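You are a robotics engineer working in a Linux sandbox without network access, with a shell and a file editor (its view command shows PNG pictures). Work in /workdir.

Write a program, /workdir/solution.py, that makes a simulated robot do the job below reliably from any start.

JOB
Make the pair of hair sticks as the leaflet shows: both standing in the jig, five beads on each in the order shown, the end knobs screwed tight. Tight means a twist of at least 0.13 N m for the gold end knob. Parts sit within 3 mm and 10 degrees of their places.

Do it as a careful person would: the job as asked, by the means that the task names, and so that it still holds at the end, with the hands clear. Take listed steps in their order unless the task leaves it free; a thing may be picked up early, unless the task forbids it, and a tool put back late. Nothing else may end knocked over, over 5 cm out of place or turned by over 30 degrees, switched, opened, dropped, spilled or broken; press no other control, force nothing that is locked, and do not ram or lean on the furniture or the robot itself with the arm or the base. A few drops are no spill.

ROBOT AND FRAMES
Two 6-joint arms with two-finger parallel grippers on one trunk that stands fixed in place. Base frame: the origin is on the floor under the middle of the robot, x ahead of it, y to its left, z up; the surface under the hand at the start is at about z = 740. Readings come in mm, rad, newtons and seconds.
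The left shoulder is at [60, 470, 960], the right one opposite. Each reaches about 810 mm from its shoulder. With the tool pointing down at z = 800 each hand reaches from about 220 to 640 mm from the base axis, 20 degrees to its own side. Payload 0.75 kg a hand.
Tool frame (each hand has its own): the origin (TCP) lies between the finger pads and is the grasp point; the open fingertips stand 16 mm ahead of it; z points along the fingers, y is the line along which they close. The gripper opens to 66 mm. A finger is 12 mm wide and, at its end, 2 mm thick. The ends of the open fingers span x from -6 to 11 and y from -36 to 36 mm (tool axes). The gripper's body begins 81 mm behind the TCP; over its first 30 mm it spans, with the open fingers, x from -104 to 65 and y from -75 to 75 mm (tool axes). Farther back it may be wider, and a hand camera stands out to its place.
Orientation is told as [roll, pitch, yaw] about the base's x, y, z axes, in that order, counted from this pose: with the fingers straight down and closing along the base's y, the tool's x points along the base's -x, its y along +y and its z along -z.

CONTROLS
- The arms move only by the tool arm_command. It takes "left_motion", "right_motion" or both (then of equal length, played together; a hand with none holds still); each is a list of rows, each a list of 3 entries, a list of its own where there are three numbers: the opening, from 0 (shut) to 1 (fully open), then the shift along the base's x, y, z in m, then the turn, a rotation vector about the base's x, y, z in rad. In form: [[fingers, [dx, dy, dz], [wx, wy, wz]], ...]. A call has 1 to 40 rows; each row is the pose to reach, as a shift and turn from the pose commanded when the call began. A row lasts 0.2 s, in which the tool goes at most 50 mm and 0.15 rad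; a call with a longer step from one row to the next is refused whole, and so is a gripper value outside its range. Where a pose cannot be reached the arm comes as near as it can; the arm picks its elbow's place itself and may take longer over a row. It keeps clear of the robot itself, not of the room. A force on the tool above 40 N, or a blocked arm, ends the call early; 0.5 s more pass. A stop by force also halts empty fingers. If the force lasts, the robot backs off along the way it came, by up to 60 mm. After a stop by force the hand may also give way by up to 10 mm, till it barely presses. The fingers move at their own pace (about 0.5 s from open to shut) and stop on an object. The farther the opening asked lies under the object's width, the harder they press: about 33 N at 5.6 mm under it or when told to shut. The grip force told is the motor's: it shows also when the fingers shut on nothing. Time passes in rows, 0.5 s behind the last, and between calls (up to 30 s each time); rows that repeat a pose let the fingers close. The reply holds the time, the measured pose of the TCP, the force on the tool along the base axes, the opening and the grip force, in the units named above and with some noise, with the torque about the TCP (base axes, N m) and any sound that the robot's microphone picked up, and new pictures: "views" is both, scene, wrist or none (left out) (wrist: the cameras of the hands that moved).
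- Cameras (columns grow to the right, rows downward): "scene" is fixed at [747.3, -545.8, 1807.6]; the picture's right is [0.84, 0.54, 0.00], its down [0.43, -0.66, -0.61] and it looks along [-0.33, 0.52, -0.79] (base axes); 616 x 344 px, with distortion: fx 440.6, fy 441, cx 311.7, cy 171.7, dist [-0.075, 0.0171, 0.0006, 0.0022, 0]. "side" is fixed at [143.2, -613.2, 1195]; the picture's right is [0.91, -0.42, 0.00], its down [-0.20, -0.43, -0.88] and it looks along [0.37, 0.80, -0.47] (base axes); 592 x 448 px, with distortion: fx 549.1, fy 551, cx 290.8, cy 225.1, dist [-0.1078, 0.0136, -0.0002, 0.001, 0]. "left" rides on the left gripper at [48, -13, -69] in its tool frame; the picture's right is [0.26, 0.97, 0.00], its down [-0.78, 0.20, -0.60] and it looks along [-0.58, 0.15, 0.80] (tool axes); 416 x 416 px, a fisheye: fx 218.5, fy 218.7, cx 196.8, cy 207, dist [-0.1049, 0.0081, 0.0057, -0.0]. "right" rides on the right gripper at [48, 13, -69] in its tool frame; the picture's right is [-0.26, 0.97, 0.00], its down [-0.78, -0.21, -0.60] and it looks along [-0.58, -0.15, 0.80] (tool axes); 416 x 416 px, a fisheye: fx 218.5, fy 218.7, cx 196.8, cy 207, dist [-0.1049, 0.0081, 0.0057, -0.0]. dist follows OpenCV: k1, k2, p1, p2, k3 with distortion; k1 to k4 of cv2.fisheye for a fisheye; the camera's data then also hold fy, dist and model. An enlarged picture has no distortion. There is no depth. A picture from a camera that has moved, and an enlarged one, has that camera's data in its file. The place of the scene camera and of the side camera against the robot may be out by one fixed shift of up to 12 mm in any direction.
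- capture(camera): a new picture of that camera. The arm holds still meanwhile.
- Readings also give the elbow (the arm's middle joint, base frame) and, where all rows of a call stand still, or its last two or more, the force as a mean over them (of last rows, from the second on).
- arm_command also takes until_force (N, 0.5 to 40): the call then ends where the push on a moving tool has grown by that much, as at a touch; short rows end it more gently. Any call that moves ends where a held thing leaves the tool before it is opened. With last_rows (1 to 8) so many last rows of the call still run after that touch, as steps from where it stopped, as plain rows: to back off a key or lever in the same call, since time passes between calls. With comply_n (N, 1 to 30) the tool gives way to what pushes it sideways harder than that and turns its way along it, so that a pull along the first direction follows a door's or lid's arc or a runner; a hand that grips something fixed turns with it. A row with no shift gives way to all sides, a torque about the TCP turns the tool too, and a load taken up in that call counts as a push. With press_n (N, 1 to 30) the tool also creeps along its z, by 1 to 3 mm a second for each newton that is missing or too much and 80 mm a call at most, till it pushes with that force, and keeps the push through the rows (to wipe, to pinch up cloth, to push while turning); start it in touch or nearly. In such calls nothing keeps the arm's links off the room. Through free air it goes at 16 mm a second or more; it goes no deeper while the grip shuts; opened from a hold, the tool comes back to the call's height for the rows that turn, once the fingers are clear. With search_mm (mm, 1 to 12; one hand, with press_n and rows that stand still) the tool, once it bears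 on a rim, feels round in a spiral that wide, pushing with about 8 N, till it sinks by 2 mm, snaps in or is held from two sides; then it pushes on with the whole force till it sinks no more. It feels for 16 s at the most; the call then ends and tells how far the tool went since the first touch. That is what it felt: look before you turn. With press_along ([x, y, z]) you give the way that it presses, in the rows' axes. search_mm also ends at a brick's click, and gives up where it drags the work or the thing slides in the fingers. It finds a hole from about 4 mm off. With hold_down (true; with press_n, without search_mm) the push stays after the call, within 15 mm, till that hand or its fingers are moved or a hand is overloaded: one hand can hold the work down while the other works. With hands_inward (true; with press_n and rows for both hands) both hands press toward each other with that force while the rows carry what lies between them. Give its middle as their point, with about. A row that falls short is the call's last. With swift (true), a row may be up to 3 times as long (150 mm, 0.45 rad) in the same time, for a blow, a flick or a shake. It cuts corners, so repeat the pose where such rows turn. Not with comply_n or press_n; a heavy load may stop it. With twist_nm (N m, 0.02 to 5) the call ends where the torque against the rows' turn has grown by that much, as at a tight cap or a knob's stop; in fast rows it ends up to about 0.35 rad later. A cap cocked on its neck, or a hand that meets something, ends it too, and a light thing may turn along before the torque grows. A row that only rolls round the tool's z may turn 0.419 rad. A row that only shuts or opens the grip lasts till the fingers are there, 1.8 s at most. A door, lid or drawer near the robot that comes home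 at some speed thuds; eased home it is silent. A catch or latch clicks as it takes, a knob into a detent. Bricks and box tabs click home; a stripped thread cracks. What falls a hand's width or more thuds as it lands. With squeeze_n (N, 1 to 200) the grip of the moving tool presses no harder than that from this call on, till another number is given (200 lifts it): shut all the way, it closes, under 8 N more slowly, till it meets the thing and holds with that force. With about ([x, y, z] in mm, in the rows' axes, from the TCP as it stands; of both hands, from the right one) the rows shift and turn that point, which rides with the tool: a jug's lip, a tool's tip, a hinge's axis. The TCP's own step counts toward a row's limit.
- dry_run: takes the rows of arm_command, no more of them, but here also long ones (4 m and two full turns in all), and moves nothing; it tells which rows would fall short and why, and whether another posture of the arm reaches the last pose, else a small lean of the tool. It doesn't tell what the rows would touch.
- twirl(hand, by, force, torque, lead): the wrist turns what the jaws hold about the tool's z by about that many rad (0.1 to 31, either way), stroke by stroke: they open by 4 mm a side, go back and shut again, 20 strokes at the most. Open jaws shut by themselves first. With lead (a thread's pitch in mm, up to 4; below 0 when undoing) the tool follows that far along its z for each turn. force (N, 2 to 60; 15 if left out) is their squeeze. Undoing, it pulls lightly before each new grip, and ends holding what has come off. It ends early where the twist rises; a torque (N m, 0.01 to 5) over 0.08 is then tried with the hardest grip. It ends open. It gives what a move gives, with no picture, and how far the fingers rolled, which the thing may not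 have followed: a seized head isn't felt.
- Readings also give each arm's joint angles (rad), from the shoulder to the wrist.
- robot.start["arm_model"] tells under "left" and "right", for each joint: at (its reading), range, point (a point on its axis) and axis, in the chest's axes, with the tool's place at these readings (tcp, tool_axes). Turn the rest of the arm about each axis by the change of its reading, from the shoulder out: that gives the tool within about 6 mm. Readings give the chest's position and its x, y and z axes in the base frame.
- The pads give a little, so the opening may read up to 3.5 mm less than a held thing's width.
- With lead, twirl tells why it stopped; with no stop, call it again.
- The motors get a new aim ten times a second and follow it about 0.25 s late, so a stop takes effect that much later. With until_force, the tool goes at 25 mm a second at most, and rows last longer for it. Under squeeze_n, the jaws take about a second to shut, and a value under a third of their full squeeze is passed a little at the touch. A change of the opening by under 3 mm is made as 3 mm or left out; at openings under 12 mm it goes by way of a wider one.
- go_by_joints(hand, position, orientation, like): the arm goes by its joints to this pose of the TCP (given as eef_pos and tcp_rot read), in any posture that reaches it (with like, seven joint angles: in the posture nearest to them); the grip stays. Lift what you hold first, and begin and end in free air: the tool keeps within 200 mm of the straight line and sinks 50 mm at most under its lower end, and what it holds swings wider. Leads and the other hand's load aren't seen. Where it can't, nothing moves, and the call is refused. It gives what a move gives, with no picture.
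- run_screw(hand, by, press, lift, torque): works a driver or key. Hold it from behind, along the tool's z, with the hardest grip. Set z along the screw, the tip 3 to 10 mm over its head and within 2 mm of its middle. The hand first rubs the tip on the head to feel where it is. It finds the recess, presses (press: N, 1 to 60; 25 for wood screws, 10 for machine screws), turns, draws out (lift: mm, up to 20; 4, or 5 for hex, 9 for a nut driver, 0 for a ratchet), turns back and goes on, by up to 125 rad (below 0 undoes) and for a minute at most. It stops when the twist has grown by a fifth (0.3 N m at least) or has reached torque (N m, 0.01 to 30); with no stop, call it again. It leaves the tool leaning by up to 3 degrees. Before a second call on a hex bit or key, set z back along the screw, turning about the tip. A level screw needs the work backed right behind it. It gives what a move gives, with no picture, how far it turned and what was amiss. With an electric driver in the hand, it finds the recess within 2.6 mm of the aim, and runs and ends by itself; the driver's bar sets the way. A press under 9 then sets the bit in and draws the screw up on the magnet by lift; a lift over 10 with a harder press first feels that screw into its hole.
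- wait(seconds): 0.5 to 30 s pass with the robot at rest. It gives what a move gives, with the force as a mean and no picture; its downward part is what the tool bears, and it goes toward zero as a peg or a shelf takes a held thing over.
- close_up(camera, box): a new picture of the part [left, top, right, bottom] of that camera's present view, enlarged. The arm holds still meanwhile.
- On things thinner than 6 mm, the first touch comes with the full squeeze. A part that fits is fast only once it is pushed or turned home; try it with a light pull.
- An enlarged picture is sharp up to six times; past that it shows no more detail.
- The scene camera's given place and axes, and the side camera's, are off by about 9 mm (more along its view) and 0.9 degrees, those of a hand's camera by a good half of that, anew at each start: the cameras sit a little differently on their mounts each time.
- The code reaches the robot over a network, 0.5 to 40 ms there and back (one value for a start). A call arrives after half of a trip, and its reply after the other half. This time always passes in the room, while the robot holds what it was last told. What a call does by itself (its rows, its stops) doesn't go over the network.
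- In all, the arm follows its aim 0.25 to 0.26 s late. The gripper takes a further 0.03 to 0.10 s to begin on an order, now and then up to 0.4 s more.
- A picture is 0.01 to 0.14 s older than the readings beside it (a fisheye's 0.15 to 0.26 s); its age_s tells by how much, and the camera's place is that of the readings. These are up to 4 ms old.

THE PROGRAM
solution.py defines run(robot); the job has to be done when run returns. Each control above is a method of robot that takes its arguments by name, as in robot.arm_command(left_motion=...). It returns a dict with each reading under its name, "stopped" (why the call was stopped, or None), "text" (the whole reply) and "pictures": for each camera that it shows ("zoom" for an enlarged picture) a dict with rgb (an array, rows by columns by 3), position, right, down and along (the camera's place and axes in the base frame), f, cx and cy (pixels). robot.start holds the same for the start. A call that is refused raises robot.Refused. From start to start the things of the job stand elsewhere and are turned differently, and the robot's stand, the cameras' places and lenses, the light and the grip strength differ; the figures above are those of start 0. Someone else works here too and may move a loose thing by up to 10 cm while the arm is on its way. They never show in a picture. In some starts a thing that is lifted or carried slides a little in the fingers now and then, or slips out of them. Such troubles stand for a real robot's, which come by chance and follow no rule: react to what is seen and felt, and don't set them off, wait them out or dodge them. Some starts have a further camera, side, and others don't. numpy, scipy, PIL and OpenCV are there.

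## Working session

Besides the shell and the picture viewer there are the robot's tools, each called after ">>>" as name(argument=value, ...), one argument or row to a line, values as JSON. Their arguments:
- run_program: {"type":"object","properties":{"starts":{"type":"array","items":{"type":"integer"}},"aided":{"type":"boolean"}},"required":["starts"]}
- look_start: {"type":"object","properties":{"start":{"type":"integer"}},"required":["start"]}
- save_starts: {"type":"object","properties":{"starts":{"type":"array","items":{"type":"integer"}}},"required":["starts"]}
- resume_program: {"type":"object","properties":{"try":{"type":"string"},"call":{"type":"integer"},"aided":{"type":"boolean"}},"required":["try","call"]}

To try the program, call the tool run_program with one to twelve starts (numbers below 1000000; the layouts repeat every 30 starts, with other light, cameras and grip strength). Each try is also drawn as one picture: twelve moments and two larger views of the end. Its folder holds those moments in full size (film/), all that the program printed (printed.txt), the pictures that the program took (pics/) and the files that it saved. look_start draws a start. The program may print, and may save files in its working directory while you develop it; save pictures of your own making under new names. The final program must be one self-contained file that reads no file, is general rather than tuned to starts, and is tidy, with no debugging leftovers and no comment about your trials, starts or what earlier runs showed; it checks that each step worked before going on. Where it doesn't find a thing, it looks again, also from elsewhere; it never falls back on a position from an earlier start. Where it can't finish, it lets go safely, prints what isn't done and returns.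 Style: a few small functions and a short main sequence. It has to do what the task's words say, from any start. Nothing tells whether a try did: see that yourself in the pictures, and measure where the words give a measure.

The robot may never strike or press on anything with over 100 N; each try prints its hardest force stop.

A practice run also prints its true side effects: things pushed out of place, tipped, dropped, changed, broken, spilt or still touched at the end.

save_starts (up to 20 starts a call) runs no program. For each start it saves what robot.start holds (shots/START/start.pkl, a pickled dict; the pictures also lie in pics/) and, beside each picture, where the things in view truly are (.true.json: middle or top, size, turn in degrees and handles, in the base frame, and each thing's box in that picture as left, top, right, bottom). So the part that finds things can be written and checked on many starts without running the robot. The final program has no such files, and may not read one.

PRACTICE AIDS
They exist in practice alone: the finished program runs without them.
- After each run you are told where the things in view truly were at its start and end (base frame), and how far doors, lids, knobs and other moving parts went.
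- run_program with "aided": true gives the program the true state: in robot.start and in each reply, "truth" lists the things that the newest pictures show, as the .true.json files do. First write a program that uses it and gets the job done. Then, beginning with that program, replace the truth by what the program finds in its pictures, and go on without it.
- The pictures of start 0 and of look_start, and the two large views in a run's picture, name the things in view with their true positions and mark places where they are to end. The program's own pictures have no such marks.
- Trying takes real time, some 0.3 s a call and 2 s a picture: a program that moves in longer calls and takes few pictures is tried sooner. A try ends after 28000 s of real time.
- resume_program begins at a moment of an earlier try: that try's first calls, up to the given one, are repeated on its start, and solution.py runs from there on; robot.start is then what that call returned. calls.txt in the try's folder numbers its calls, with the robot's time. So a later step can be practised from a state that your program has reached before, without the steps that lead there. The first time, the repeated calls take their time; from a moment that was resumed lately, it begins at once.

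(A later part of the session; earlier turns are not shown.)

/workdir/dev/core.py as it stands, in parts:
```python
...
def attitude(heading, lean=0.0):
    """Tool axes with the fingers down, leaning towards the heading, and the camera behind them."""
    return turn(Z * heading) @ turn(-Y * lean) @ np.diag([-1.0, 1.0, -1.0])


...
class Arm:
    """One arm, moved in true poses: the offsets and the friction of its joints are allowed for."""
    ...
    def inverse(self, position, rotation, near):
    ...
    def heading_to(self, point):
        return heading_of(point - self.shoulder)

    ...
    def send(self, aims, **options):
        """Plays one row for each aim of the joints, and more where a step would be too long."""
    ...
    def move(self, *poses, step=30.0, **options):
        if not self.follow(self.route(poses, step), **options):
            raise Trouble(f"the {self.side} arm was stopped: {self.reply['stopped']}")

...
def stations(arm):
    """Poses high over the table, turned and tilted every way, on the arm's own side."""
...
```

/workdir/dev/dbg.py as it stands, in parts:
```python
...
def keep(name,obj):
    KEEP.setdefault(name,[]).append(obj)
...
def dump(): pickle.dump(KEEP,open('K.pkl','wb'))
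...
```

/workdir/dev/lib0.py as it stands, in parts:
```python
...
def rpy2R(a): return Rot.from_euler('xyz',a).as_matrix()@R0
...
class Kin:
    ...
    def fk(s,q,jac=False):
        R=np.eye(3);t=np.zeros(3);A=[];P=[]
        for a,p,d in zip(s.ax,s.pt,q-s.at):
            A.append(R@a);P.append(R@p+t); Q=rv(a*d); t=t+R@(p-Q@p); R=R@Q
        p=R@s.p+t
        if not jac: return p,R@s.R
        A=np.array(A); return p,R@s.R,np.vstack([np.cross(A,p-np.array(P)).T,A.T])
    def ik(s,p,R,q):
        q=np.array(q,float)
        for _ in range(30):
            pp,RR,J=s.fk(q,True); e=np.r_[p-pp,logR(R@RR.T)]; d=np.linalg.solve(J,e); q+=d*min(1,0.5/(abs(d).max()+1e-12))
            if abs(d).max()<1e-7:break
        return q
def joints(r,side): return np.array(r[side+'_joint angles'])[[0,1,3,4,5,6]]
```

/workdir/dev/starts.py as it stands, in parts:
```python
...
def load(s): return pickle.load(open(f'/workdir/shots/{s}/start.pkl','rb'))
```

```bash
cd /workdir && cat dev/dbg.py dev/e5.py dev/starts.py && cat runs/010_start3/log.txt | head -80
```

```text
import pickle, time
np.set_printoptions(precision=2, suppress=True, linewidth=200)
def truth(r,name): return [np.array(t['centre']) for t in r['truth'] if name in t['name']]
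KEEP={}
def keep(name,obj):
    KEEP.setdefault(name,[]).append(obj)
def vd(v): return dict(picture=v.picture,tool=v.tool,mount=(v.to_tool(v.origin),v.tool[1].T@v.axes))
def dv(d): return View(d['picture'],d['tool'],d['mount'])
def dump(): pickle.dump(KEEP,open('K.pkl','wb'))
class FakeRobot:
    def __init__(s,start): s.start=start
def run(robot):
    L=Arm(robot,'left'); Rr=Arm(robot,'right'); np.set_printoptions(precision=1)
    Rr.move(stations(Rr)[0])
    slot=np.array([464,42,820.]); R=attitude(L.heading_to(slot),0.35); p=slot+[0,0,135]
    L.move((slot+[0,0,150],R))
    q=L.inverse(p,R,L.joints); J=L.forward(q,True)[2]; rates=np.linalg.solve(J,np.r_[-Z,0,0,0]); d=np.where(rates>-1e-4,1.,-1.); print(rates*1000)
    out=open('log.txt','w')
    for name,back,shares,relax in (('long',0.035,[.5,1,1,.75,.5,.25,0,0],0),('long+relax',0.035,[.5,1,1,.75,.5,.25,0,0,0],1),('long+halfrelax',0.035,[.5,1,1,.75,.5,.25,0,0,0],.5),('quick',0.03,[1,1,1,0,0,0],0),('slow',0.03,[1,1,1]+list(np.linspace(1,0,16))+[0],0)):
        off=d*FRICTION+L.sag
        for i in range(8):
            L.send([q+off-d*back*s for s in shares]+([q+off-d*FRICTION*relax] if relax else []))
            e=L.joints-q; print(name,e*1000,L.position-p,end=' ',file=out)
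            L.take(robot.wait(seconds=1)); print('then',L.position-p,file=out)
            if i<2: off=off-e
import json,glob
def things(s):
    th={}
    for f in glob.glob(f'/workdir/shots/{s}/pics/*.true.json'):
        for t in json.load(open(f))['things']: th[(t['name'],tuple(t['centre']))]=t
    return list(th.values())
def load(s): return pickle.load(open(f'/workdir/shots/{s}/start.pkl','rb'))
long [ 2.6  4.2 -5.3 -4.   2.   6. ] [-0.1 -1.1 -0.7] then [-0.4 -1.1 -1.5]
long [  2.2   5.5 -17.2  -6.    9.7   3.7] [ 1.1 -1.5  2.4] then [ 0.8 -1.4  1.7]
long [-2.3  5.8 16.1  6.8 -8.9 -6.1] [-1.2  1.5 -8.7] then [-1.7  1.1 -8.8]
long [ 0.1  5.3  6.   3.6 -1.2 -2.4] [-1.3  0.3 -5.2] then [-1.5  0.3 -5.5]
long [-0.3  4.8  2.2  3.5 -2.  -4.6] [-0.4 -0.2 -3.5] then [-0.6 -0.2 -3.9]
long [-2.2 -1.6 12.5  2.3 -4.9 -6.8] [-0.6  1.9 -3.3] then [-0.9  1.9 -3.8]
long [-1.3 -1.3  9.7  5.3 -4.4 -4.5] [-1.   0.8 -2.5] then [-1.2  0.9 -3.2]
long [-1.8 -0.2  8.9 -0.4 -0.7 -4.4] [-0.4  2.1 -3.1] then [-0.8  2.  -4.1]
long+relax [ 5.9  0.4  0.  -7.4  2.6  7.7] [-1.9 -1.1 -0.4] then [-1.7 -1.2  0. ]
long+relax [-3.3 -0.4  2.6  4.2 -3.2 -4. ] [ 0.9  0.8 -0.5] then [ 1.   0.8 -0.3]
long+relax [ 0.6  0.4 -5.  -2.4  1.6 -1.3] [ 0.6 -0.5  1.5] then [ 0.7 -0.5  1.6]
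long+relax [ 1.6  2.1 -9.3 -5.   4.2  0.8] [ 0.8 -0.9  1.9] then [ 0.7 -0.9  1.6]
long+relax [  2.2   2.6 -10.8  -3.4   9.2   4.5] [-0.1 -0.9  1.8] then [-0.  -0.9  1.8]
long+relax [ -0.4   3.1 -11.3  -2.8   9.2  -0.1] [1.  0.  1.7] then [ 1.  -0.1  1.7]
long+relax [  1.1   3.6 -11.2  -2.6   8.6  -0.7] [ 0.4 -0.7  1.4] then [ 0.5 -0.7  1.4]
long+relax [  2.    9.2 -21.7  -2.6  13.4   2. ] [ 0.9 -2.   1.6] then [ 0.8 -1.8  1.2]
long+halfrelax [ 4.4  9.8 -3.2 -5.3  3.5  1.7] [-1.2 -1.1 -4.8] then [-1.2 -1.3 -4.6]
long+halfrelax [ 1.5 -1.3  4.2 -3.5  0.1  4.8] [-0.8  0.5 -0.8] then [-0.5  0.   0.8]
long+halfrelax [  0.   -1.4 -15.5   3.3   8.9   1.4] [ 0.7 -1.6  5.9] then [ 0.9 -1.7  6. ]
long+halfrelax [-2.7 -1.5 -4.6  4.   0.2 -3.3] [ 1.3 -0.1  2.6] then [1.2 0.  2.3]
long+halfrelax [ 1.8 -1.5 -6.8  3.3  2.2  4. ] [-0.5 -1.9  3.2] then [-0.4 -1.9  2.9]
long+halfrelax [ -2.5   0.6 -17.1   4.6   7.5  -2.4] [ 2.  -1.2  5.4] then [ 1.9 -1.2  5. ]
long+halfrelax [ -2.1   6.7 -27.5   5.5  16.8  -2.4] [ 2.  -1.8  5. ] then [ 2.1 -1.8  5. ]
long+halfrelax [ -3.1   5.7 -17.2   3.7   6.5  -2.6] [ 2.5 -1.   2.5] then [ 2.4 -1.   2.4]
quick [  2.3   7.2 -14.5  -6.   10.4   3.7] [ 0.6 -1.   0.4] then [ 0.5 -1.1  0.2]
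quick [ 1.8  8.2  4.5 -1.  -2.7  3.1] [-1.  -0.2 -6.3] then [-1.3 -0.1 -6.8]
quick [ 0.4  5.9 -8.  -2.   1.1  0.3] [ 1.1 -1.  -0.6] then [ 0.9 -1.  -1. ]
quick [ -0.9   4.6 -11.1  -0.7   5.5  -3.4] [ 1.4 -0.5  1. ] then [ 1.2 -0.4  0.5]
quick [-5.6  4.6 -6.8  4.8 -1.8 -8.3] [ 3.   0.4 -0.1] then [ 2.9  0.3 -0.2]
quick [ -6.9   4.3  12.7   4.4 -13.   -7.5] [ 2.1  2.5 -6.3] then [ 1.9  2.5 -6.6]
quick [-3.5 -3.4 -3.6 -0.5  2.9 -4. ] [1.7 1.3 3.1] then [1.4 1.4 2.4]
quick [ 0.1 -4.9  6.2 -2.3 -4.3  1.1] [-0.1  0.6  0.9] then [-0.2  0.6  0.6]
slow [ 4.9  4.6 -1.8 -5.5  1.3  2.3] [-1.3 -1.4 -2.1] then [-1.3 -1.6 -2.2]
slow [ -0.1   4.3 -13.3  -2.5   8.    1.9] [ 1.3 -0.6  1.8] then [ 1.1 -0.6  1.3]
slow [ -0.5   6.5  16.5   2.4 -11.   -1.6] [-1.2  1.1 -9.1] then [-1.4  1.2 -9.4]
slow [-0.3  4.5 12.1  0.9 -8.6  3.1] [-0.7  0.8 -6.5] then [-0.9  0.8 -7. ]
slow [-1.5  4.4  9.6  2.8 -6.   0.2] [-0.4  1.  -5.7] then [-0.6  1.  -5.9]
slow [-0.7  1.8  9.3  3.2 -7.1 -1.1] [-0.6  0.4 -4. ] then [-0.8  0.4 -4.5]
slow [-2.7  3.   4.3  4.7 -2.3 -2.7] [ 0.2  0.9 -3.2] then [ 0.1  0.7 -3.4]
slow [-1.4  2.6 -0.9  5.7  1.3 -2.8] [-0.2 -0.1 -1.3] then [-0.4 -0.1 -1.7]
```

View /workdir/start0/pics/000_scene.png

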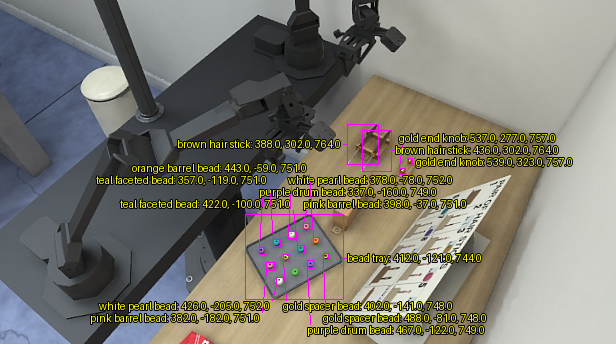

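```bash
cd /workdir && ls runs/010_start3 runs/008_start0 && head -c 2500 runs/010_start3/calls.txt && cat dev/e3.py && cat runs/008_start0/printed.txt | head -70
```

```text
runs/008_start0:
S.pkl
cal.pkl
calls.txt
film
film.png
pics
printed.txt
solution.py

runs/010_start3:
calls.txt
film
film.png
log.txt
pics
printed.txt
solution.py
1 3.0 s arm_command
2 5.9 s arm_command
3 8.0 s arm_command
4 9.5 s wait
5 11.7 s arm_command
6 13.2 s wait
7 15.4 s arm_command
8 16.9 s wait
9 19.0 s arm_command
10 20.5 s wait
11 22.6 s arm_command
12 24.1 s wait
13 26.3 s arm_command
14 27.8 s wait
15 29.9 s arm_command
16 31.4 s wait
17 33.5 s arm_command
18 35.0 s wait
19 37.5 s arm_command
20 39.0 s wait
21 41.6 s arm_command
22 43.1 s wait
23 45.6 s arm_command
24 47.1 s wait
25 49.6 s arm_command
26 51.1 s wait
27 53.7 s arm_command
28 55.2 s wait
29 57.7 s arm_command
30 59.2 s wait
31 61.8 s arm_command
32 63.3 s wait
33 65.8 s arm_command
34 67.3 s wait
35 69.8 s arm_command
36 71.3 s wait
37 73.9 s arm_command
38 75.5 s wait
39 78.0 s arm_command
40 79.5 s wait
41 82.0 s arm_command
42 83.5 s wait
43 86.0 s arm_command
44 87.5 s wait
45 90.1 s arm_command
46 91.6 s wait
47 94.1 s arm_command
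48 95.6 s wait
49 98.2 s arm_command
50 99.7 s wait
51 101.4 s arm_command
52 102.9 s wait
53 104.6 s arm_command
54 106.1 s wait
55 107.8 s arm_command
56 109.3 s wait
57 111.1 s arm_command
58 112.6 s wait
59 114.3 s arm_command
60 115.8 s wait
61 117.5 s arm_command
62 119.0 s wait
63 120.8 s arm_command
64 122.3 s wait
65 124.0 s arm_command
66 125.5 s wait
67 130.0 s arm_command
68 131.5 s wait
69 136.1 s arm_command
70 137.6 s wait
71 142.1 s arm_command
72 143.6 s wait
73 148.1 s arm_command
74 149.6 s wait
75 154.2 s arm_command
76 155.7 s wait
77 160.2 s arm_command
78 161.7 s wait
79 166.2 s arm_command
80 167.7 s wait
81 172.3 s arm_command
82 173.8 s wait
def run(robot):
    A=Arm(robot,'left'); K=Kin(robot.start,'left'); S=[]; V=[]
    B=Arm(robot,'right'); B.go([330,-250,1000],R0)
    cp,cR=A.p,A.R
    def play(poses):
        nonlocal cp,cR
        A.rows([(1,p-cp,logR(R@cR.T)) for p,R in poses]); cp,cR=poses[-1]
    def line(p,R):
        n=int(max(np.linalg.norm(p-cp)/30,np.linalg.norm(logR(R@cR.T))/0.12)+2); play([(cp+(p-cp)*min(1,i/n),rv(logR(R@cR.T)*min(i/n,1))@cR) for i in range(1,n+3)])
    rng=np.random.default_rng(0)
    m=np.mean(truth(robot.start,'stick'),0)
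    for T,R in (([m[0],m[1],850],R0),([m[0]+52,m[1]-230,950],rv([0,0,-0.75])@rv([0,-0.35,0])@R0)):
        line(np.array(T,float),R)
        q0=K.ik(cp,cR,joints(A.r,'left'))
        for i in range(6):
            dq=np.array([1,-1,1,1,1,1])*0.025
            q=q0+rng.normal(size=6)*0.002*(i>2)
            play([K.fk(q+dq*k) for k in (.5,1,1,.75,.5,.25,0,0)])
            S.append(('runup',q,A.r))
        for i in range(2):
            A.r=robot.wait(seconds=2); S.append(('wait',q,A.r))
        for i in range(5):
            dq=rng.choice([-1,1],6)*0.025
            q=q0
            play([K.fk(q+dq*k) for k in (.5,1,1,.75,.5,.25,0,0)])
            S.append(('dir'+str(-np.sign(dq).astype(int)),q,A.r))
        for i in range(4):
            dq=rng.choice([-1,1],6)*0.015
            play([K.fk(q+dq*(1-k/24)*(-1)**k) for k in range(25)])
            S.append(('dither',q,A.r))
    for i in range(26):
        while 1:
            p=np.array([m[0]+rng.uniform(-60,120),m[1]+rng.uniform(-300,60),rng.uniform(900,980)])
            R=rv([0,0,rng.uniform(-1.5,0.6)])@rv([rng.uniform(-.3,.3),rng.uniform(-.6,.25),0])@R0
            w=p-200*R[:,2]
            if 280<np.linalg.norm(w-[60,470,960])<580: break
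        line(p,R); A.r=robot.wait(seconds=0.5)
        V.append((A.r,A.snap()))
    pickle.dump((robot.start,S,V),open('S.pkl','wb'))
```

```bash
cd /workdir && cat dev/lib0.py && python3 -c "
import pickle
s=pickle.load(open('shots/0/start.pkl','rb'))
print(s.keys()); print(s['text'][:3000])"
```

```text
import numpy as np, cv2, pickle
from scipy.spatial.transform import Rotation as Rot
np.set_printoptions(precision=2,suppress=True,linewidth=200)
R0=np.diag([-1.,1.,-1.])
def rpy2R(a): return Rot.from_euler('xyz',a).as_matrix()@R0
def rv(v): return Rot.from_rotvec(v).as_matrix()
def logR(R): return Rot.from_matrix(R).as_rotvec()
def cam_R(p): 
    u,_,vt=np.linalg.svd(np.array([p['right'],p['down'],p['along']],float).T); return u@vt
def proj_c(p,X):
    X=np.atleast_2d(X); m=p.get('model')
    if m=='fisheye':
        r=np.hypot(X[:,0],X[:,1])+1e-12; t=np.arctan2(r,X[:,2]); k=p['dist']
        td=t*(1+k[0]*t**2+k[1]*t**4+k[2]*t**6+k[3]*t**8); x=X[:,0]/r*td; y=X[:,1]/r*td
    else:
        x=X[:,0]/X[:,2]; y=X[:,1]/X[:,2]
        if m=='radial':
            k1,k2,p1,p2,k3=p['dist']; r2=x*x+y*y; s=1+k1*r2+k2*r2**2+k3*r2**3
            x,y=x*s+2*p1*x*y+p2*(r2+2*x*x),y*s+p1*(r2+2*y*y)+2*p2*x*y
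    return np.c_[x*p['f']+p['cx'],y*p.get('fy',p['f'])+p['cy']]
def proj(p,X): return proj_c(p,(np.atleast_2d(X)-p['position'])@cam_R(p))
def ray_c(p,uv):
    uv=np.atleast_2d(np.array(uv,float)); m=p.get('model')
    x=(uv[:,0]-p['cx'])/p['f']; y=(uv[:,1]-p['cy'])/p.get('fy',p['f'])
    if m=='fisheye':
        td=np.hypot(x,y)+1e-12; t=td.copy(); k=p['dist']
        for _ in range(20): t=td/(1+k[0]*t**2+k[1]*t**4+k[2]*t**6+k[3]*t**8)
        return np.c_[x/td*np.sin(t),y/td*np.sin(t),np.cos(t)]
    if m=='radial':
        q=cv2.undistortPoints(np.c_[x,y][:,None],np.eye(3),np.array(p['dist']))[:,0]; x,y=q.T
    d=np.c_[x,y,np.ones(len(x))]; return d/np.linalg.norm(d,axis=1)[:,None]
def ray(p,uv): return ray_c(p,uv)@cam_R(p).T
def onz(p,uv,z):
    d=ray(p,uv); return p['position']+d*((z-p['position'][2])/d[:,2])[:,None]
class Arm:
    def __init__(s,robot,side):
        s.rb=robot; s.side=side; s.r=robot.start; s.g=1.0 if s.r[side+'_gripper_width']>60 else 0.; s.fish=robot.start.get('pictures',{}).get(side)
    @property
    def p(s): return np.array(s.r[s.side+'_eef_pos'])
    @property
    def R(s): return rpy2R(s.r[s.side+'_tcp_rot'])
    @property
    def F(s): return np.array(s.r[s.side+'_wrist_force'])
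    @property
    def w(s): return s.r[s.side+'_gripper_width']
    def rows(s,rows,**k):
        s.r=s.rb.arm_command(**{s.side+'_motion':[[float(g),[float(x)/1000 for x in d],[float(x) for x in w]] for g,d,w in rows]},**k)
        if s.r['stopped']: print('STOP',s.r['stopped'])
        return s.r
    def step(s,d,w=(0,0,0),v=30,hold=1,**k):
        d=np.array(d,float); w=np.array(w,float)
        n=int(max(1,np.ceil(np.linalg.norm(d)/v),np.ceil(np.linalg.norm(w)/0.12)))
        return s.rows([(s.g,d*min(i,n)/n,w*min(i,n)/n) for i in range(1,n+1+hold)],**k)
    def go(s,p,R=None,it=2,**k):
        R=s.R if R is None else R
        for i in range(it):
            s.step(np.array(p)-s.p,logR(R@s.R.T),**k)
        return s.r
    def grip(s,g,**k):
        s.g=g; return s.rows([(g,(0,0,0),(0,0,0))]*3,**k)
    def snap(s):
        s.fish=s.rb.capture(camera=s.side)['pictures'][s.side]; return s.fish
    def zoom(s,uv,half):
        u,v=[int(round(x)) for x in uv]
        return s.rb.close_up(camera=s.side,box=[max(0,u-half),max(0,v-half),min(416,u+half),min(416,v+half)])['pictures']['zoom']
def truth(r,name): return [np.array(t['centre']) for t in r['truth'] if name in t['name']]
class Kin:
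    def __init__(s,start,side):
        m=start['arm_model'][side]; I=[0,1,3,4,5,6]
        C=np.array(start['chest axes'],float).T; c=np.array(start['chest position'],float)
        s.at=np.array(m['at'])[I]; s.pt=np.array(m['point'])[I]@C.T+c; ax=np.array(m['axis'])[I]@C.T; s.ax=ax/np.linalg.norm(ax,axis=1)[:,None]
        s.rng=np.array(m['range'])[I]
        s.p=C@np.array(m['tcp'])+c; u,_,vt=np.linalg.svd(C@np.array(m['tool_axes']).T); s.R=u@vt
    def fk(s,q,jac=False):
        R=np.eye(3);t=np.zeros(3);A=[];P=[]
        for a,p,d in zip(s.ax,s.pt,q-s.at):
            A.append(R@a);P.append(R@p+t); Q=rv(a*d); t=t+R@(p-Q@p); R=R@Q
        p=R@s.p+t
        if not jac: return p,R@s.R
        A=np.array(A); return p,R@s.R,np.vstack([np.cross(A,p-np.array(P)).T,A.T])
    def ik(s,p,R,q):
        q=np.array(q,float)
        for _ in range(30):
            pp,RR,J=s.fk(q,True); e=np.r_[p-pp,logR(R@RR.T)]; d=np.linalg.solve(J,e); q+=d*min(1,0.5/(abs(d).max()+1e-12))
            if abs(d).max()<1e-7:break
        return q
def joints(r,side): return np.array(r[side+'_joint angles'])[[0,1,3,4,5,6]]
dict_keys(['stopped', 'text', 'clock', 'left_eef_pos', 'left_tcp_rot', 'left_wrist_force', 'left_ft_torque', 'left_gripper_width', 'left_grasp_force', 'left_joint angles', 'left_elbow', 'right_eef_pos', 'right_tcp_rot', 'right_wrist_force', 'right_ft_torque', 'right_gripper_width', 'right_grasp_force', 'right_joint angles', 'right_elbow', 'chest position', 'chest axes', 'pictures', 'arm_model'])
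clock: 0.0
left_eef_pos: [342.6, 290.9, 1055.9]
left_tcp_rot: [0.005, 0.011, 0.0]
left_wrist_force: [0.4, 0.6, 0.7]
left_ft_torque: [-0.01, 0.03, 0.02]
left_gripper_width: 65.9
left_grasp_force: 0.1
left_joint angles: [0.565, -0.075, 0.0, 1.672, 0.002, 1.555, 0.564]
left_elbow: [90.9, 450.0, 1264.2]
right_eef_pos: [352.1, -36.7, 1022.3]
right_tcp_rot: [-0.012, 0.009, 0.003]
right_wrist_force: [-0.3, 0.1, 1.2]
right_ft_torque: [0.03, -0.01, -0.01]
right_gripper_width: 65.9
right_grasp_force: 0.1
right_joint angles: [0.977, 0.667, 0.0, 0.693, 0.0, 1.798, 0.974]
right_elbow: [189.9, -277.0, 1158.9]
chest position: [0.0, 0.0, 959.8]
chest axes: [[1.0, 0.0, 0.0], [0.0, 1.0, 0.0], [0.0, 0.0, 1.0]]
```

```bash
cd /workdir && cat > tmp/a.py <<'E'
exec(open('dev/lib0.py').read())
for s in (0,1):
    start,S,V=pickle.load(open(f'runs/008_start{s}/S.pkl','rb'))
    K=Kin(start,'left')
    for n,q,r in S:
        p,R=K.fk(q); qq=K.ik(np.array(r['left_eef_pos']),rpy2R(r['left_tcp_rot']),q)
        print(f'{n:24s}',(qq-q)*1000,np.array(r['left_eef_pos'])-p, r['left_wrist_force'], r['clock'])
    print(S[3][2]['text'])
E
python3 tmp/a.py
```

```text
runup                    [  1.75 -14.34  18.91   3.75   1.74  -0.47] [-5.9  1.4  1. ] [-5.4, 1.7, 0.5] 8.1
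runup                    [ -0.27 -15.6   24.67   6.04  -5.83  -5.88] [-6.2  2.   0.1] [-4.6, 1.8, 0.8] 10.2
runup                    [  0.91 -14.64  22.71   4.91  -4.4   -5.02] [-6.   1.6  0.2] [-5.1, 2.1, 0.6] 12.3
runup                    [  2.33 -13.36  18.03   3.78   3.41   0.6 ] [-6.09  1.24  0.85] [-5.2, 3.0, 0.3] 14.4
runup                    [  0.78 -11.66  17.89   5.62   2.29   1.91] [-5.88  1.48  0.21] [-5.9, 3.0, 0.9] 16.5
runup                    [  3.28 -11.97  21.96   2.08   0.2    1.66] [-7.04  1.58 -0.64] [-5.4, 2.4, -0.7] 18.6
wait                     [  1.34 -11.28  18.74   2.68  -0.84  -0.63] [-5.54  1.58 -0.14] [-4.3, 1.3, 1.0] 21.2
wait                     [  2.52 -10.51  16.67   1.62  -1.35   2.18] [-4.94  0.98  0.06] [-3.8, 0.7, 0.6] 23.7
dir[ 1  1 -1 -1  1 -1]   [ -4.57 -11.3   25.69   7.29 -13.87   2.03] [-4.9  3.  -1.8] [-4.8, 2.3, 0.1] 25.8
dir[-1  1 -1 -1  1  1]   [  4.85 -11.89  24.96   0.   -13.07  -2.15] [-5.8  0.7 -1.4] [-5.8, 2.0, -0.8] 27.9
dir[-1 -1 -1  1 -1  1]   [ 2.72  7.59 20.58 -3.53 -1.39 -2.3 ] [-7.8  3.2 -7.8] [-2.6, 1.1, -2.0] 30.0
dir[ 1 -1  1  1 -1 -1]   [ -1.1    6.71   9.95  -0.67 -10.85   3.29] [-1.9  1.5 -5. ] [5.6, -2.6, 0.1] 32.1
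dir[ 1  1  1 -1  1 -1]   [ -3.18  -5.57   7.35   4.12 -11.11  -1.67] [0.3 0.5 0.4] [1.3, 0.0, 1.1] 34.2
dither                   [  0.88  -6.51  15.05   1.19 -11.21  -1.83] [-2.7  0.7 -1.1] [0.6, -1.7, 0.4] 39.7
dither                   [-2.11 -6.41 14.49  3.85 -6.22 -4.42] [-3.1  1.7 -1. ] [-1.4, 0.8, 1.2] 45.2
dither                   [-0.02 -6.18 13.7   3.86 -5.67 -2.33] [-3.3  0.9 -0.9] [-0.2, -0.3, 1.4] 50.8
dither                   [-1.5  -4.85 11.55  3.32 -5.75 -3.48] [-2.4  1.2 -0.9] [0.4, 0.2, 1.3] 56.3
runup                    [-1.63 -3.4  16.85 16.18  3.09 -6.55] [-4.6  1.9 -4.4] [-6.2, 6.7, -0.9] 61.3
runup                    [-1.22 -4.45 20.61 10.82 -5.46 -5.46] [-3.6  1.9 -4.6] [-3.8, 2.5, 0.0] 63.4
runup                    [-1.56 -3.96 21.61 13.58 -9.04 -5.31] [-3.5  1.4 -5. ] [-3.5, 3.6, 0.6] 65.5
runup                    [-2.63 -3.05 23.31 17.17 -5.98 -9.14] [-4.22  2.08 -6.34] [-6.1, 6.5, -1.3] 67.7
runup                    [ 1.57 -2.64 21.4   8.6  -2.02 -0.85] [-5.06  1.69 -6.11] [-5.9, 6.0, -1.7] 69.8
runup                    [-1.89 -3.58 18.42 15.38  1.38 -8.11] [-4.45  2.15 -4.75] [-7.8, 5.6, -1.3] 71.9
wait                     [-2.12 -2.61 15.07 15.75  0.76 -9.48] [-3.75  1.55 -4.05] [-4.6, 4.1, -0.5] 74.4
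wait                     [ -3.09  -3.26  15.94  16.06  -1.45 -10.58] [-3.25  1.75 -3.85] [-3.7, 3.2, -0.2] 76.9
dir[ 1  1 -1 -1  1 -1]   [ -7.55  -2.7   28.1   16.32 -15.86  -7.63] [-1.7  3.7 -7.6] [-5.3, 5.9, -2.1] 79.0
dir[-1  1  1 -1 -1  1]   [ -1.59  -1.89   3.78  12.54  -3.2  -11.5 ] [-1.1 -0.7 -0.1] [1.7, -2.7, 3.3] 81.1
dir[ 1 -1 -1  1 -1 -1]   [-6.74 13.98 23.17  7.04 -5.33 -6.69] [ -1.7   5.3 -15.9] [-3.5, 4.0, -1.2] 83.2
dir[ 1 -1 -1  1 -1 -1]   [-7.98 16.74 20.71 11.07 -1.72 -9.86] [ -1.8   5.4 -16.8] [-1.2, 2.3, -1.7] 85.3
dir[ 1  1  1 -1  1 -1]   [-6.51  9.54  5.9  13.94 -6.84 -6.38] [ 0.7  1.1 -7.1] [0.6, -0.1, -0.1] 87.4
dither                   [-1.42  8.71 13.61  4.55 -5.45 -3.38] [-1.7  1.7 -9.5] [-3.0, 2.4, -1.2] 93.0
dither                   [ -3.4    7.68  18.43  11.82  -9.41 -10.8 ] [ -2.1   1.9 -10.4] [0.9, -1.4, 0.5] 98.5
dither                   [-2.85  7.31 16.45 10.02 -9.02 -8.43] [-1.8  1.6 -9.5] [0.3, -1.0, 0.4] 104.0
dither                   [-3.41  8.65 14.76  7.33 -3.61 -5.69] [ -1.7   2.6 -10. ] [-4.5, 4.4, -2.3] 109.5
clock: 14.4
left_eef_pos: [405.7, 302.5, 850.1]
left_tcp_rot: [-0.001, 0.01, 0.002]
left_wrist_force: [-5.2, 3.0, 0.3]
left_ft_torque: [0.04, 0.15, 0.02]
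left_gripper_width: 65.9
left_grasp_force: 0.1
left_joint angles: [0.447, 0.298, 0.0, 1.913, 0.009, 0.939, 0.443]
left_elbow: [191.1, 407.0, 1229.2]
right_eef_pos: [330.1, -251.0, 1000.7]
right_tcp_rot: [0.005, -0.004, 0.002]
right_wrist_force: [3.6, 2.4, -0.1]
right_ft_torque: [-0.04, 0.07, 0.03]
right_gripper_width: 65.9
right_grasp_force: 0.0
right_joint angles: [0.681, -0.023, 0.0, 1.798, 0.002, 1.36, 0.677]
right_elbow: [101.0, -437.0, 1260.9]
left joints allow a turn about the tool's z of: [3.491, -2.618]
chest position: [0.0, 0.0, 959.8]
chest axes: [[1.0, 0.0, 0.0], [0.0, 1.0, 0.0], [0.0, 0.0, 1.0]]
runup                    [  1.41 -17.13  25.6    6.62  -5.39  -2.09] [-6.4  0.8  0.9] [-7.3, 2.8, 0.9] 8.5
runup                    [ -0.96 -17.15  24.88  12.95  -4.69  -7.79] [-6.3  0.7  1.1] [-7.2, 2.2, 0.9] 10.6
runup                    [  1.96 -16.91  24.44   6.45  -2.24   0.56] [-6.7  0.7  1.1] [-6.3, 2.9, 0.4] 12.7
runup                    [ -2.24 -17.26  23.39  11.56  -0.83  -7.63] [-6.2   1.51  1.54] [-6.8, 3.2, 0.8] 14.8
runup                    [  1.77 -15.48  29.07   5.41  -9.4    3.23] [-6.96  1.11 -0.7 ] [-5.4, 2.0, 0.5] 16.9
runup                    [  0.39 -14.    24.11   6.25  -2.63  -4.21] [-6.54  1.39 -0.06] [-6.3, 1.9, -0.3] 19.1
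wait                     [  0.28 -12.43  21.03   5.35  -2.98  -3.84] [-5.54  1.19  0.04] [-5.2, 1.8, 0.2] 21.6
wait                     [  0.1  -12.8   19.68   5.54  -3.5   -2.11] [-4.94  0.99  0.54] [-4.1, 1.6, 0.3] 24.1
dir[ 1  1 -1 -1  1 -1]   [ -6.41 -13.37  24.35   9.01 -10.91  -2.21] [-4.2  3.1 -0.4] [-6.9, 2.8, 0.1] 26.2
dir[-1  1 -1 -1  1  1]   [ -1.14 -13.5   25.74   5.07  -9.67  -8.84] [-5.5  1.9 -0.7] [-6.1, 3.4, -0.7] 28.3
dir[-1 -1 -1  1 -1  1]   [-0.79  3.48 19.07  6.56 -1.05 -9.33] [-6.8  2.  -6.3] [-3.9, 2.0, -1.2] 30.4
dir[ 1 -1  1  1 -1 -1]   [-5.03  3.61  8.37 -0.96 -6.21  4.47] [-1.1  3.  -3.7] [4.6, -1.1, -0.2] 32.5
dir[ 1  1  1 -1  1 -1]   [ -7.84   0.56   9.29   8.94 -15.14  -5.63] [ 0.4  1.9 -2.6] [3.9, -1.3, 0.2] 34.6
dither                   [ 0.02 -0.32 19.5   2.4  -9.18  0.72] [-4.9  1.6 -4.8] [0.3, -0.1, -0.9] 40.1
dither                   [-2.93  0.02 16.93  4.57 -7.73 -0.37] [-4.   2.2 -4.3] [2.1, -0.4, 0.3] 45.6
dither                   [-2.78 -0.5  15.83  6.26 -7.79 -4.12] [-3.7  1.7 -3.8] [1.2, -0.3, 0.1] 51.2
dither                   [-2.01 -0.95 17.4   4.1  -8.14 -2.2 ] [-4.1  1.9 -4. ] [-0.3, -0.2, 0.2] 56.7
runup                    [-1.68 -7.62 21.78 14.31 -0.63 -4.59] [-4.3  1.6 -3.3] [-7.6, 5.9, -1.4] 61.7
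runup                    [-0.91 -6.45 20.47 14.98 -5.46 -6.08] [-3.8  0.4 -3.2] [-3.3, 1.8, 0.2] 63.8
runup                    [-0.69 -6.61 27.92 17.93 -5.63 -7.14] [-5.4  0.9 -5.8] [-7.5, 6.1, -1.7] 65.9
runup                    [-2.83 -5.54 27.62 20.12 -9.72 -9.51] [-4.17  1.01 -6.07] [-5.4, 4.9, -0.8] 68.0
runup                    [-0.09 -5.16 26.17 12.71 -5.52 -9.43] [-4.78  1.16 -6.05] [-6.0, 5.3, -0.8] 70.2
runup                    [ -1.91  -5.97  28.45  14.39 -11.25  -8.67] [-3.79  1.34 -6.02] [-2.6, 2.8, 0.8] 72.3
wait                     [-2.4  -4.64 25.4  14.55 -9.52 -9.15] [-3.39  1.34 -5.82] [-4.6, 3.7, -1.0] 74.8
wait                     [ -2.93  -5.62  27.27  14.86 -12.39  -9.83] [-3.09  1.44 -5.72] [-3.8, 2.4, -0.6] 77.3
dir[ 1  1 -1 -1  1 -1]   [ -7.47  -6.25  26.45  15.26 -11.63  -6.88] [-1.3  3.4 -5.1] [-8.6, 8.3, -2.4] 79.4
dir[-1  1  1 -1 -1  1]   [ -1.95  -5.93  14.44  18.6   -6.67 -15.98] [-2.7 -0.6 -1.2] [1.7, -0.9, 2.5] 81.5
dir[ 1 -1 -1  1 -1 -1]   [ -6.15  14.13  31.13   9.09 -10.91  -5.29] [ -2.3   4.7 -19.1] [-0.3, 1.0, -1.9] 83.6
dir[ 1 -1 -1  1 -1 -1]   [-5.95 13.62 23.64  8.67 -5.9  -6.7 ] [ -1.8   4.2 -16.4] [-5.0, 4.3, -2.6] 85.7
dir[ 1  1  1 -1  1 -1]   [ -5.79   6.36  20.59  11.67 -15.53  -4.9 ] [ -0.2   2.  -10.3] [2.9, -1.6, 0.6] 87.8
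dither                   [-2.82  6.32 20.12 10.97 -8.02 -6.45] [ -2.3   1.6 -10.6] [-4.4, 3.0, -1.9] 93.3
dither                   [-4.78  5.35 19.53 13.83 -6.32 -9.41] [-2.   2.2 -9.9] [-2.9, 4.1, -1.6] 98.8
dither                   [-4.14  5.98 15.03  9.35 -5.63 -6.96] [-1.1  2.  -8.7] [-0.6, 1.1, 0.2] 104.4
dither                   [ -1.42   4.93  22.82   9.06 -10.4   -6.28] [ -2.7   1.3 -10.6] [0.9, -0.7, -0.1] 109.9
clock: 14.8
left_eef_pos: [455.6, 302.7, 850.7]
left_tcp_rot: [-0.009, 0.01, 0.002]
left_wrist_force: [-6.8, 3.2, 0.8]
left_ft_torque: [0.04, 0.14, 0.04]
left_gripper_width: 66.0
left_grasp_force: 0.2
left_joint angles: [0.394, 0.421, 0.0, 1.71, 0.016, 1.018, 0.386]
left_elbow: [223.1, 402.0, 1209.8]
right_eef_pos: [329.0, -251.6, 1001.0]
right_tcp_rot: [-0.002, 0.004, 0.002]
right_wrist_force: [3.3, 3.2, -0.3]
right_ft_torque: [0.0, 0.07, 0.0]
right_gripper_width: 66.0
right_grasp_force: 0.1
right_joint angles: [0.681, -0.021, 0.0, 1.794, 0.002, 1.372, 0.679]
right_elbow: [101.0, -436.0, 1261.1]
left joints allow a turn about the tool's z of: [3.316, -2.618]
chest position: [0.1, -0.0, 960.0]
chest axes: [[1.0, 0.0, 0.0], [0.0, 1.0, 0.0], [0.0, 0.0, 1.0]]
```

```bash
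cd /workdir && cat dev/e1.py dev/e2.py; head -c 5000 runs/005_start0/printed.txt; echo; head -c 3000 runs/006_start0/printed.txt; tail -30 runs/006_start0/solution.py
```

```text
def run(robot):
    L=Arm(robot,'left'); Rr=Arm(robot,'right'); S={}
    def look(A,name,pts,half):
        f=A.snap(); S[name]=[A.r,f]
        for X in pts:
            S[name].append(A.zoom(proj(f,X)[0],half))
        print(name,A.p,np.degrees(A.r[A.side+'_tcp_rot']),A.F)
    Rr.go([350,-200,950],R0)
    L.go([412,302,860],R0)
    look(L,'sticks',[[412,302,764]],140)
    S['sticks']+=[L.zoom(proj(L.fish,X)[0],45) for X in [[412,225,764],[412,290,764],[412,370,764]]]
    L.go([520,300,820],R0)
    look(L,'knobs',[[538,300,757]],90)
    L.go([480,200,930],R0)
    L.go([475,85,890],R0)
    look(L,'jig',[[475,85,830]],130)
    Rr.go([412,-130,850],R0)
    look(Rr,'beads',[[412,-121,750]],130)
    pickle.dump(S,open('S.pkl','wb'))
def run(robot):
    A=Arm(robot,'right'); S=[]
    X=truth(robot.start,'teal')[0]
    A.go(X+[0,0,120],R0); A.go(X+[0,0,40],R0)
    f=A.snap(); uv=proj(f,X)[0]
    for ax in range(3):
        for st in [0.7]*5+[-0.7]*10+[0.7]*5:
            d=np.zeros(3); d[ax]=st
            A.step(d,hold=1)
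            z=A.zoom(uv,60)
            S.append((d,A.r,z))
    A.go(X+[0,0,120],R0)
    for g in (1,0.6,0.45,0.3,0.2,0.1,0):
        A.grip(g); f=A.snap(); z=A.zoom((200,170),45 if g<0.5 else 90); S.append((g,A.r,z,f))
    pickle.dump(S,open('S.pkl','wb'))
sticks [411.9 302.7 859.4] [-0.06 -0.23 -0.11] [ 2.  -0.6  2.9]
knobs [520.7 300.  820. ] [0.17 0.29 0.11] [-8.2  3.4  1.3]
jig [474.2  83.2 890.2] [0.   0.06 0.11] [-6.7  4.6 -0.4]
beads [ 413.5 -129.   849.3] [ 0.29 -0.4  -0.34] [-6.1 -6.  -0.2]

        n=int(max(1,np.ceil(np.linalg.norm(d)/v),np.ceil(np.linalg.norm(w)/0.12)))
        return s.rows([(s.g,d*min(i,n)/n,w*min(i,n)/n) for i in range(1,n+1+hold)],**k)
    def go(s,p,R=None,it=2,**k):
        R=s.R if R is None else R
        for i in range(it):
            s.step(np.array(p)-s.p,logR(R@s.R.T),**k)
        return s.r
    def grip(s,g,**k):
        s.g=g; return s.rows([(g,(0,0,0),(0,0,0))]*3,**k)
    def snap(s):
        s.fish=s.rb.capture(camera=s.side)['pictures'][s.side]; return s.fish
    def zoom(s,uv,half):
        u,v=[int(round(x)) for x in uv]
        return s.rb.close_up(camera=s.side,box=[max(0,u-half),max(0,v-half),min(416,u+half),min(416,v+half)])['pictures']['zoom']
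def truth(r,name): return [np.array(t['centre']) for t in r['truth'] if name in t['name']]
def run(robot):
    A=Arm(robot,'right'); S=[]
    X=truth(robot.start,'teal')[0]
    A.go(X+[0,0,120],R0); A.go(X+[0,0,40],R0)
    f=A.snap(); uv=proj(f,X)[0]
    for ax in range(3):
        for st in [0.7]*5+[-0.7]*10+[0.7]*5:
            d=np.zeros(3); d[ax]=st
            A.step(d,hold=1)
            z=A.zoom(uv,60)
            S.append((d,A.r,z))
    A.go(X+[0,0,120],R0)
    for g in (1,0.6,0.45,0.3,0.2,0.1,0):
        A.grip(g); f=A.snap(); z=A.zoom((200,170),45 if g<0.5 else 90); S.append((g,A.r,z,f))
    pickle.dump(S,open('S.pkl','wb'))
```

```bash
cd /workdir && cat > tmp/a.py <<'E'
exec(open('dev/lib0.py').read())
for s in (0,):
    start,S,V=pickle.load(open(f'runs/008_start{s}/S.pkl','rb'))
    K=Kin(start,'left')
    for n,q,r in S:
        qq=K.ik(np.array(r['left_eef_pos']),rpy2R(r['left_tcp_rot']),q)
        j=joints(r,'left')
        print(f'{n:24s}',(j-q)*1000,(qq-j)*1000,K.fk(j)[0]-r['left_eef_pos'], r['left_ft_torque'],r['left_elbow'])
    print(V[0][1].keys(), V[0][1]['position'],V[0][1]['right'])
E
python3 tmp/a.py
```

```text
runup                    [  1.69 -13.37  21.24   2.68   0.76   0.86] [ 0.06 -0.97 -2.33  1.06  0.98 -1.33] [-0.63  0.52 -0.93] [0.08, 0.2, 0.03] [189.9, 407.8, 1230.1]
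runup                    [ -0.31 -13.37  24.24   6.68  -6.24  -4.14] [ 0.04 -2.23  0.43 -0.64  0.42 -1.74] [-0.04 -0.08 -0.75] [0.02, 0.13, 0.01] [189.9, 407.8, 1230.1]
runup                    [  1.69 -13.37  22.24   4.68  -4.24  -4.14] [-0.78 -1.27  0.47  0.23 -0.16 -0.88] [-0.11 -0.24 -0.38] [0.04, 0.14, 0.0] [190.0, 408.0, 1229.0]
runup                    [  0.87 -14.45  19.5    5.95   2.09  -1.84] [ 1.47  1.09 -1.47 -2.18  1.32  2.44] [-0.06  0.27  0.07] [0.04, 0.15, 0.02] [191.1, 407.0, 1229.2]
runup                    [ -0.12 -12.56  18.73   6.53  -0.33   0.42] [ 0.9   0.9  -0.84 -0.91  2.62  1.49] [0.36 0.05 0.14] [0.05, 0.13, 0.01] [191.1, 407.0, 1229.2]
runup                    [  3.71 -11.95  21.56   1.6    0.33   2.15] [-0.43 -0.02  0.4   0.47 -0.13 -0.49] [ 0.07 -0.13  0.09] [0.01, 0.13, 0.06] [191.1, 407.0, 1229.2]
wait                     [  1.71 -11.95  19.56   1.6    0.33   0.15] [-0.37  0.67 -0.82  1.08 -1.17 -0.78] [-0.41  0.23  0.06] [0.01, 0.13, 0.03] [191.1, 407.0, 1229.2]
wait                     [ 1.71 -9.95 17.56  1.6  -1.67  0.15] [ 0.81 -0.56 -0.89  0.02  0.33  2.03] [-0.17  0.43 -0.43] [0.05, 0.15, 0.01] [191.1, 407.0, 1229.2]
dir[ 1  1 -1 -1  1 -1]   [ -5.31 -10.37  26.24   6.68 -15.24   0.86] [ 0.74 -0.93 -0.55  0.6   1.37  1.17] [ 0.13  0.36 -0.49] [-0.07, -0.08, 0.05] [192.1, 408.0, 1229.1]
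dir[-1  1 -1 -1  1  1]   [  4.69 -10.37  24.24   1.68 -13.24  -4.14] [ 0.16 -1.52  0.71 -1.68  0.18  1.99] [ 0.03 -0.24 -0.41] [-0.11, -0.14, -0.01] [190.9, 406.9, 1228.9]
dir[-1 -1 -1  1 -1  1]   [ 3.69  7.63 22.24 -3.32 -4.24 -2.14] [-0.97 -0.04 -1.66 -0.22  2.85 -0.16] [-0.24 -0.33 -0.41] [0.12, 0.15, -0.01] [195.0, 404.9, 1226.0]
dir[ 1 -1  1  1 -1 -1]   [ -2.31   7.63  10.24  -0.32 -11.24   2.86] [ 1.2  -0.92 -0.29 -0.35  0.39  0.42] [ 0.05  0.43 -0.43] [0.1, 0.17, 0.02] [196.1, 405.1, 1226.2]
dir[ 1  1  1 -1  1 -1]   [ -3.31  -6.37   8.24   4.68 -13.24  -2.14] [ 0.13  0.8  -0.89 -0.56  2.13  0.47] [ 0.14 -0.11  0.1 ] [-0.07, -0.17, 0.0] [192.9, 407.0, 1228.0]
dither                   [  1.69  -5.37  14.24  -0.32 -11.24  -1.14] [-0.81 -1.14  0.81  1.5   0.03 -0.69] [ 0.14 -0.15 -0.25] [0.09, 0.11, -0.04] [191.8, 406.9, 1227.9]
dither                   [-2.31 -5.37 14.24  4.68 -6.24 -6.14] [ 0.2  -1.04  0.25 -0.83  0.02  1.72] [-0.04 -0.04 -0.34] [0.04, 0.0, -0.01] [193.1, 406.8, 1228.1]
dither                   [-0.31 -5.37 14.24  2.68 -6.24 -1.14] [ 0.28 -0.81 -0.55  1.17  0.57 -1.19] [-0.04  0.35 -0.44] [0.1, 0.11, 0.03] [193.1, 406.8, 1228.1]
dither                   [-2.31 -5.37 12.24  2.68 -8.24 -4.14] [ 0.81  0.52 -0.69  0.63  2.49  0.66] [0.44 0.25 0.04] [0.03, 0.08, 0.0] [193.1, 406.8, 1228.1]
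runup                    [-1.81 -5.29 18.29 14.63  0.36 -5.19] [ 0.18  1.9  -1.44  1.55  2.73 -1.36] [0.4  0.13 0.73] [0.09, 0.12, 0.0] [204.1, 328.1, 1190.0]
runup                    [-1.81 -3.29 21.29  9.63 -6.64 -5.19] [ 0.59 -1.16 -0.69  1.19  1.18 -0.27] [ 0.4   0.35 -0.82] [0.11, 0.15, -0.04] [204.1, 328.1, 1189.1]
runup                    [-1.81 -3.29 21.29 12.63 -9.64 -5.19] [ 0.25 -0.67  0.32  0.95  0.6  -0.11] [ 0.34  0.09 -0.22] [0.09, 0.15, 0.04] [204.1, 328.1, 1189.1]
runup                    [ -2.54  -2.54  23.47  17.19  -7.9  -10.35] [-0.09 -0.52 -0.16 -0.02  1.92  1.21] [ 0.19 -0.26 -0.22] [0.06, 0.1, 0.01] [204.1, 328.1, 1189.1]
runup                    [ 0.6  -1.78 21.91 10.21 -0.79 -3.33] [ 0.97 -0.86 -0.51 -1.61 -1.23  2.48] [-0.08  0.45 -0.74] [0.12, 0.14, 0.03] [203.0, 327.1, 1189.1]
runup                    [-2.34 -3.79 21.23 15.31 -1.47 -9.51] [ 0.44  0.22 -2.81  0.07  2.85  1.4 ] [ 0.08  0.29 -0.7 ] [0.09, 0.14, -0.01] [204.0, 328.0, 1188.9]
wait                     [-2.34 -3.79 17.23 15.31 -1.47 -9.51] [ 0.22  1.18 -2.15  0.44  2.23  0.03] [0.08 0.2  0.04] [0.09, 0.11, 0.05] [204.0, 328.0, 1188.9]
wait                     [-3.34 -3.79 16.23 15.31 -3.47 -9.51] [ 0.24  0.53 -0.29  0.75  2.02 -1.07] [ 0.41 -0.03  0.33] [0.09, 0.12, 0.0] [204.0, 328.0, 1188.9]
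dir[ 1  1 -1 -1  1 -1]   [ -8.81  -3.29  28.29  15.63 -14.64  -7.19] [ 1.26  0.59 -0.19  0.69 -1.22 -0.44] [0.39 0.78 0.18] [-0.14, -0.07, 0.04] [204.7, 328.0, 1189.1]
dir[-1  1  1 -1 -1  1]   [ -1.81  -3.29   5.29  14.63  -4.64 -12.19] [ 0.22  1.4  -1.51 -2.09  1.44  0.7 ] [-0.22 -0.12  0.35] [0.11, 0.16, -0.02] [204.2, 328.0, 1189.0]
dir[ 1 -1 -1  1 -1 -1]   [-6.81 14.71 23.29  5.63 -4.64 -5.19] [ 0.07 -0.72 -0.12  1.41 -0.69 -1.5 ] [ 0.07  0.33 -0.49] [0.16, 0.1, -0.04] [206.9, 326.0, 1185.8]
dir[ 1 -1 -1  1 -1 -1]   [-6.81 17.71 19.29 10.63 -0.64 -9.19] [-1.17 -0.97  1.42  0.44 -1.08 -0.67] [-0.31 -0.5  -0.11] [0.12, 0.1, -0.02] [208.0, 325.1, 1185.0]
dir[ 1  1  1 -1  1 -1]   [-4.81  8.71  5.29 12.63 -6.64 -5.19] [-1.7   0.83  0.61  1.31 -0.2  -1.19] [-0.43 -0.61  0.68] [-0.14, -0.1, 0.02] [206.2, 326.0, 1187.0]
dither                   [-1.81  8.71 14.29  3.63 -6.64 -4.19] [ 0.39  0.01 -0.68  0.92  1.19  0.81] [ 0.31  0.23 -0.16] [-0.1, -0.05, 0.02] [206.2, 326.0, 1187.0]
dither                   [ -3.81   8.71  16.29  12.63  -9.64 -11.19] [ 0.41 -1.02  2.14 -0.81  0.24  0.4 ] [ 0.46 -0.32  0.21] [0.08, 0.16, -0.03] [206.2, 326.0, 1187.0]
dither                   [-1.81  8.71 14.29  9.63 -7.64 -5.19] [-1.04 -1.4   2.16  0.38 -1.38 -3.24] [-0.19 -0.54 -0.1 ] [0.09, 0.14, 0.01] [206.2, 326.0, 1187.0]
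dither                   [-3.81  8.71 16.29  7.63 -6.64 -5.19] [ 0.4  -0.06 -1.53 -0.3   3.03 -0.5 ] [ 0.26 -0.01 -0.38] [-0.13, -0.1, -0.04] [206.2, 326.0, 1187.0]
dict_keys(['position', 'right', 'down', 'along', 'f', 'cx', 'cy', 'fy', 'dist', 'model', 'age_s', 'rgb']) [313.5 100.9 991.9] [0.07 0.98 0.16]
```

```bash
cd /workdir && cat > dev/e6.py <<'E'
def run(robot):
    L=Arm(robot,'left'); Rr=Arm(robot,'right')
    Rr.move(stations(Rr)[0])
    slot=np.array([464,42,820.]); R=attitude(L.heading_to(slot),0.35); p=slot+[0,0,135]
    L.move((slot+[0,0,150],R))
    q=L.inverse(p,R,L.joints)
    d=np.array([1,-1,1,1,1,1.])
    def rec(name):
        r=dict(L.reply); r.pop('pictures',None); keep(name,(L.aim.copy(),r))
    L.send([q,q])
    for k in list(range(0,40,2))+list(range(40,-40,-2))+list(range(-40,1,2)):
        L.send([q+d*k/1000]); rec('ramp')
    for i in range(12):
        L.send([q]); rec('still')
    dump()
E
cat dev/core.py dev/dbg.py dev/e6.py > solution.py
```

```text
(no output)
```

>>> run_program(
  starts=[3],
  aided=true,
)

```text
start 3: the program ran to its end; ended at 74 s after 96 calls; force stops 0; side effects: none; picture: runs/011_start3/film.png
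truly, at the start (base frame, mm): brown hair stick middle [338.0, 302.0, 764.0], turned 0.0 degrees; gold spacer bead middle [381.0, -224.0, 748.0], turned -89.0 degrees; pink barrel bead middle [329.0, -134.0, 751.0], turned -89.0 degrees; white pearl bead middle [432.0, -269.0, 752.0], turned -89.0 degrees; teal faceted bead middle [380.0, -179.0, 751.0], turned -89.0 degrees; purple drum bead middle [332.0, -272.0, 749.0], turned -89.0 degrees; brown hair stick middle [386.0, 302.0, 764.0], turned 0.0 degrees; gold spacer bead middle [429.0, -131.0, 748.0], turned -89.0 degrees; pink barrel bead middle [382.0, -270.0, 751.0], turned -89.0 degrees; white pearl bead middle [330.0, -180.0, 752.0], turned -89.0 degrees; teal faceted bead middle [331.0, -226.0, 751.0], turned -89.0 degrees; purple drum bead middle [430.0, -177.0, 749.0], turned -89.0 degrees; gold end knob middle [496.0, 321.0, 757.0], turned -91.0 degrees; gold end knob middle [535.0, 240.0, 748.0], turned -22.0 degrees; orange barrel bead middle [379.0, -133.0, 751.0], turned -89.0 degrees; bead tray middle [380.0, -201.0, 744.0], turned -89.0 degrees
truly, at the end (base frame, mm): brown hair stick middle [338.0, 302.0, 764.0], turned 0.0 degrees; gold spacer bead middle [381.0, -224.0, 748.0], turned -89.0 degrees; pink barrel bead middle [329.0, -134.0, 751.0], turned -89.0 degrees; white pearl bead middle [432.0, -269.0, 752.0], turned -89.0 degrees; teal faceted bead middle [380.0, -179.0, 751.0], turned -89.0 degrees; purple drum bead middle [332.0, -272.0, 749.0], turned -89.0 degrees; brown hair stick middle [386.0, 302.0, 764.0], turned 0.0 degrees; gold spacer bead middle [429.0, -131.0, 748.0], turned -89.0 degrees; pink barrel bead middle [382.0, -270.0, 751.0], turned -89.0 degrees;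 white pearl bead middle [330.0, -180.0, 752.0], turned -89.0 degrees; teal faceted bead middle [331.0, -226.0, 751.0], turned -89.0 degrees; purple drum bead middle [430.0, -177.0, 749.0], turned -89.0 degrees; gold end knob middle [496.0, 321.0, 757.0], turned -91.0 degrees; gold end knob middle [535.0, 240.0, 748.0], turned -22.0 degrees; leaflet middle [660.0, -42.0, 873.0], turned -80.0 degrees; green faceted bead middle [431.0, -223.0, 751.0], turned -89.0 degrees
```

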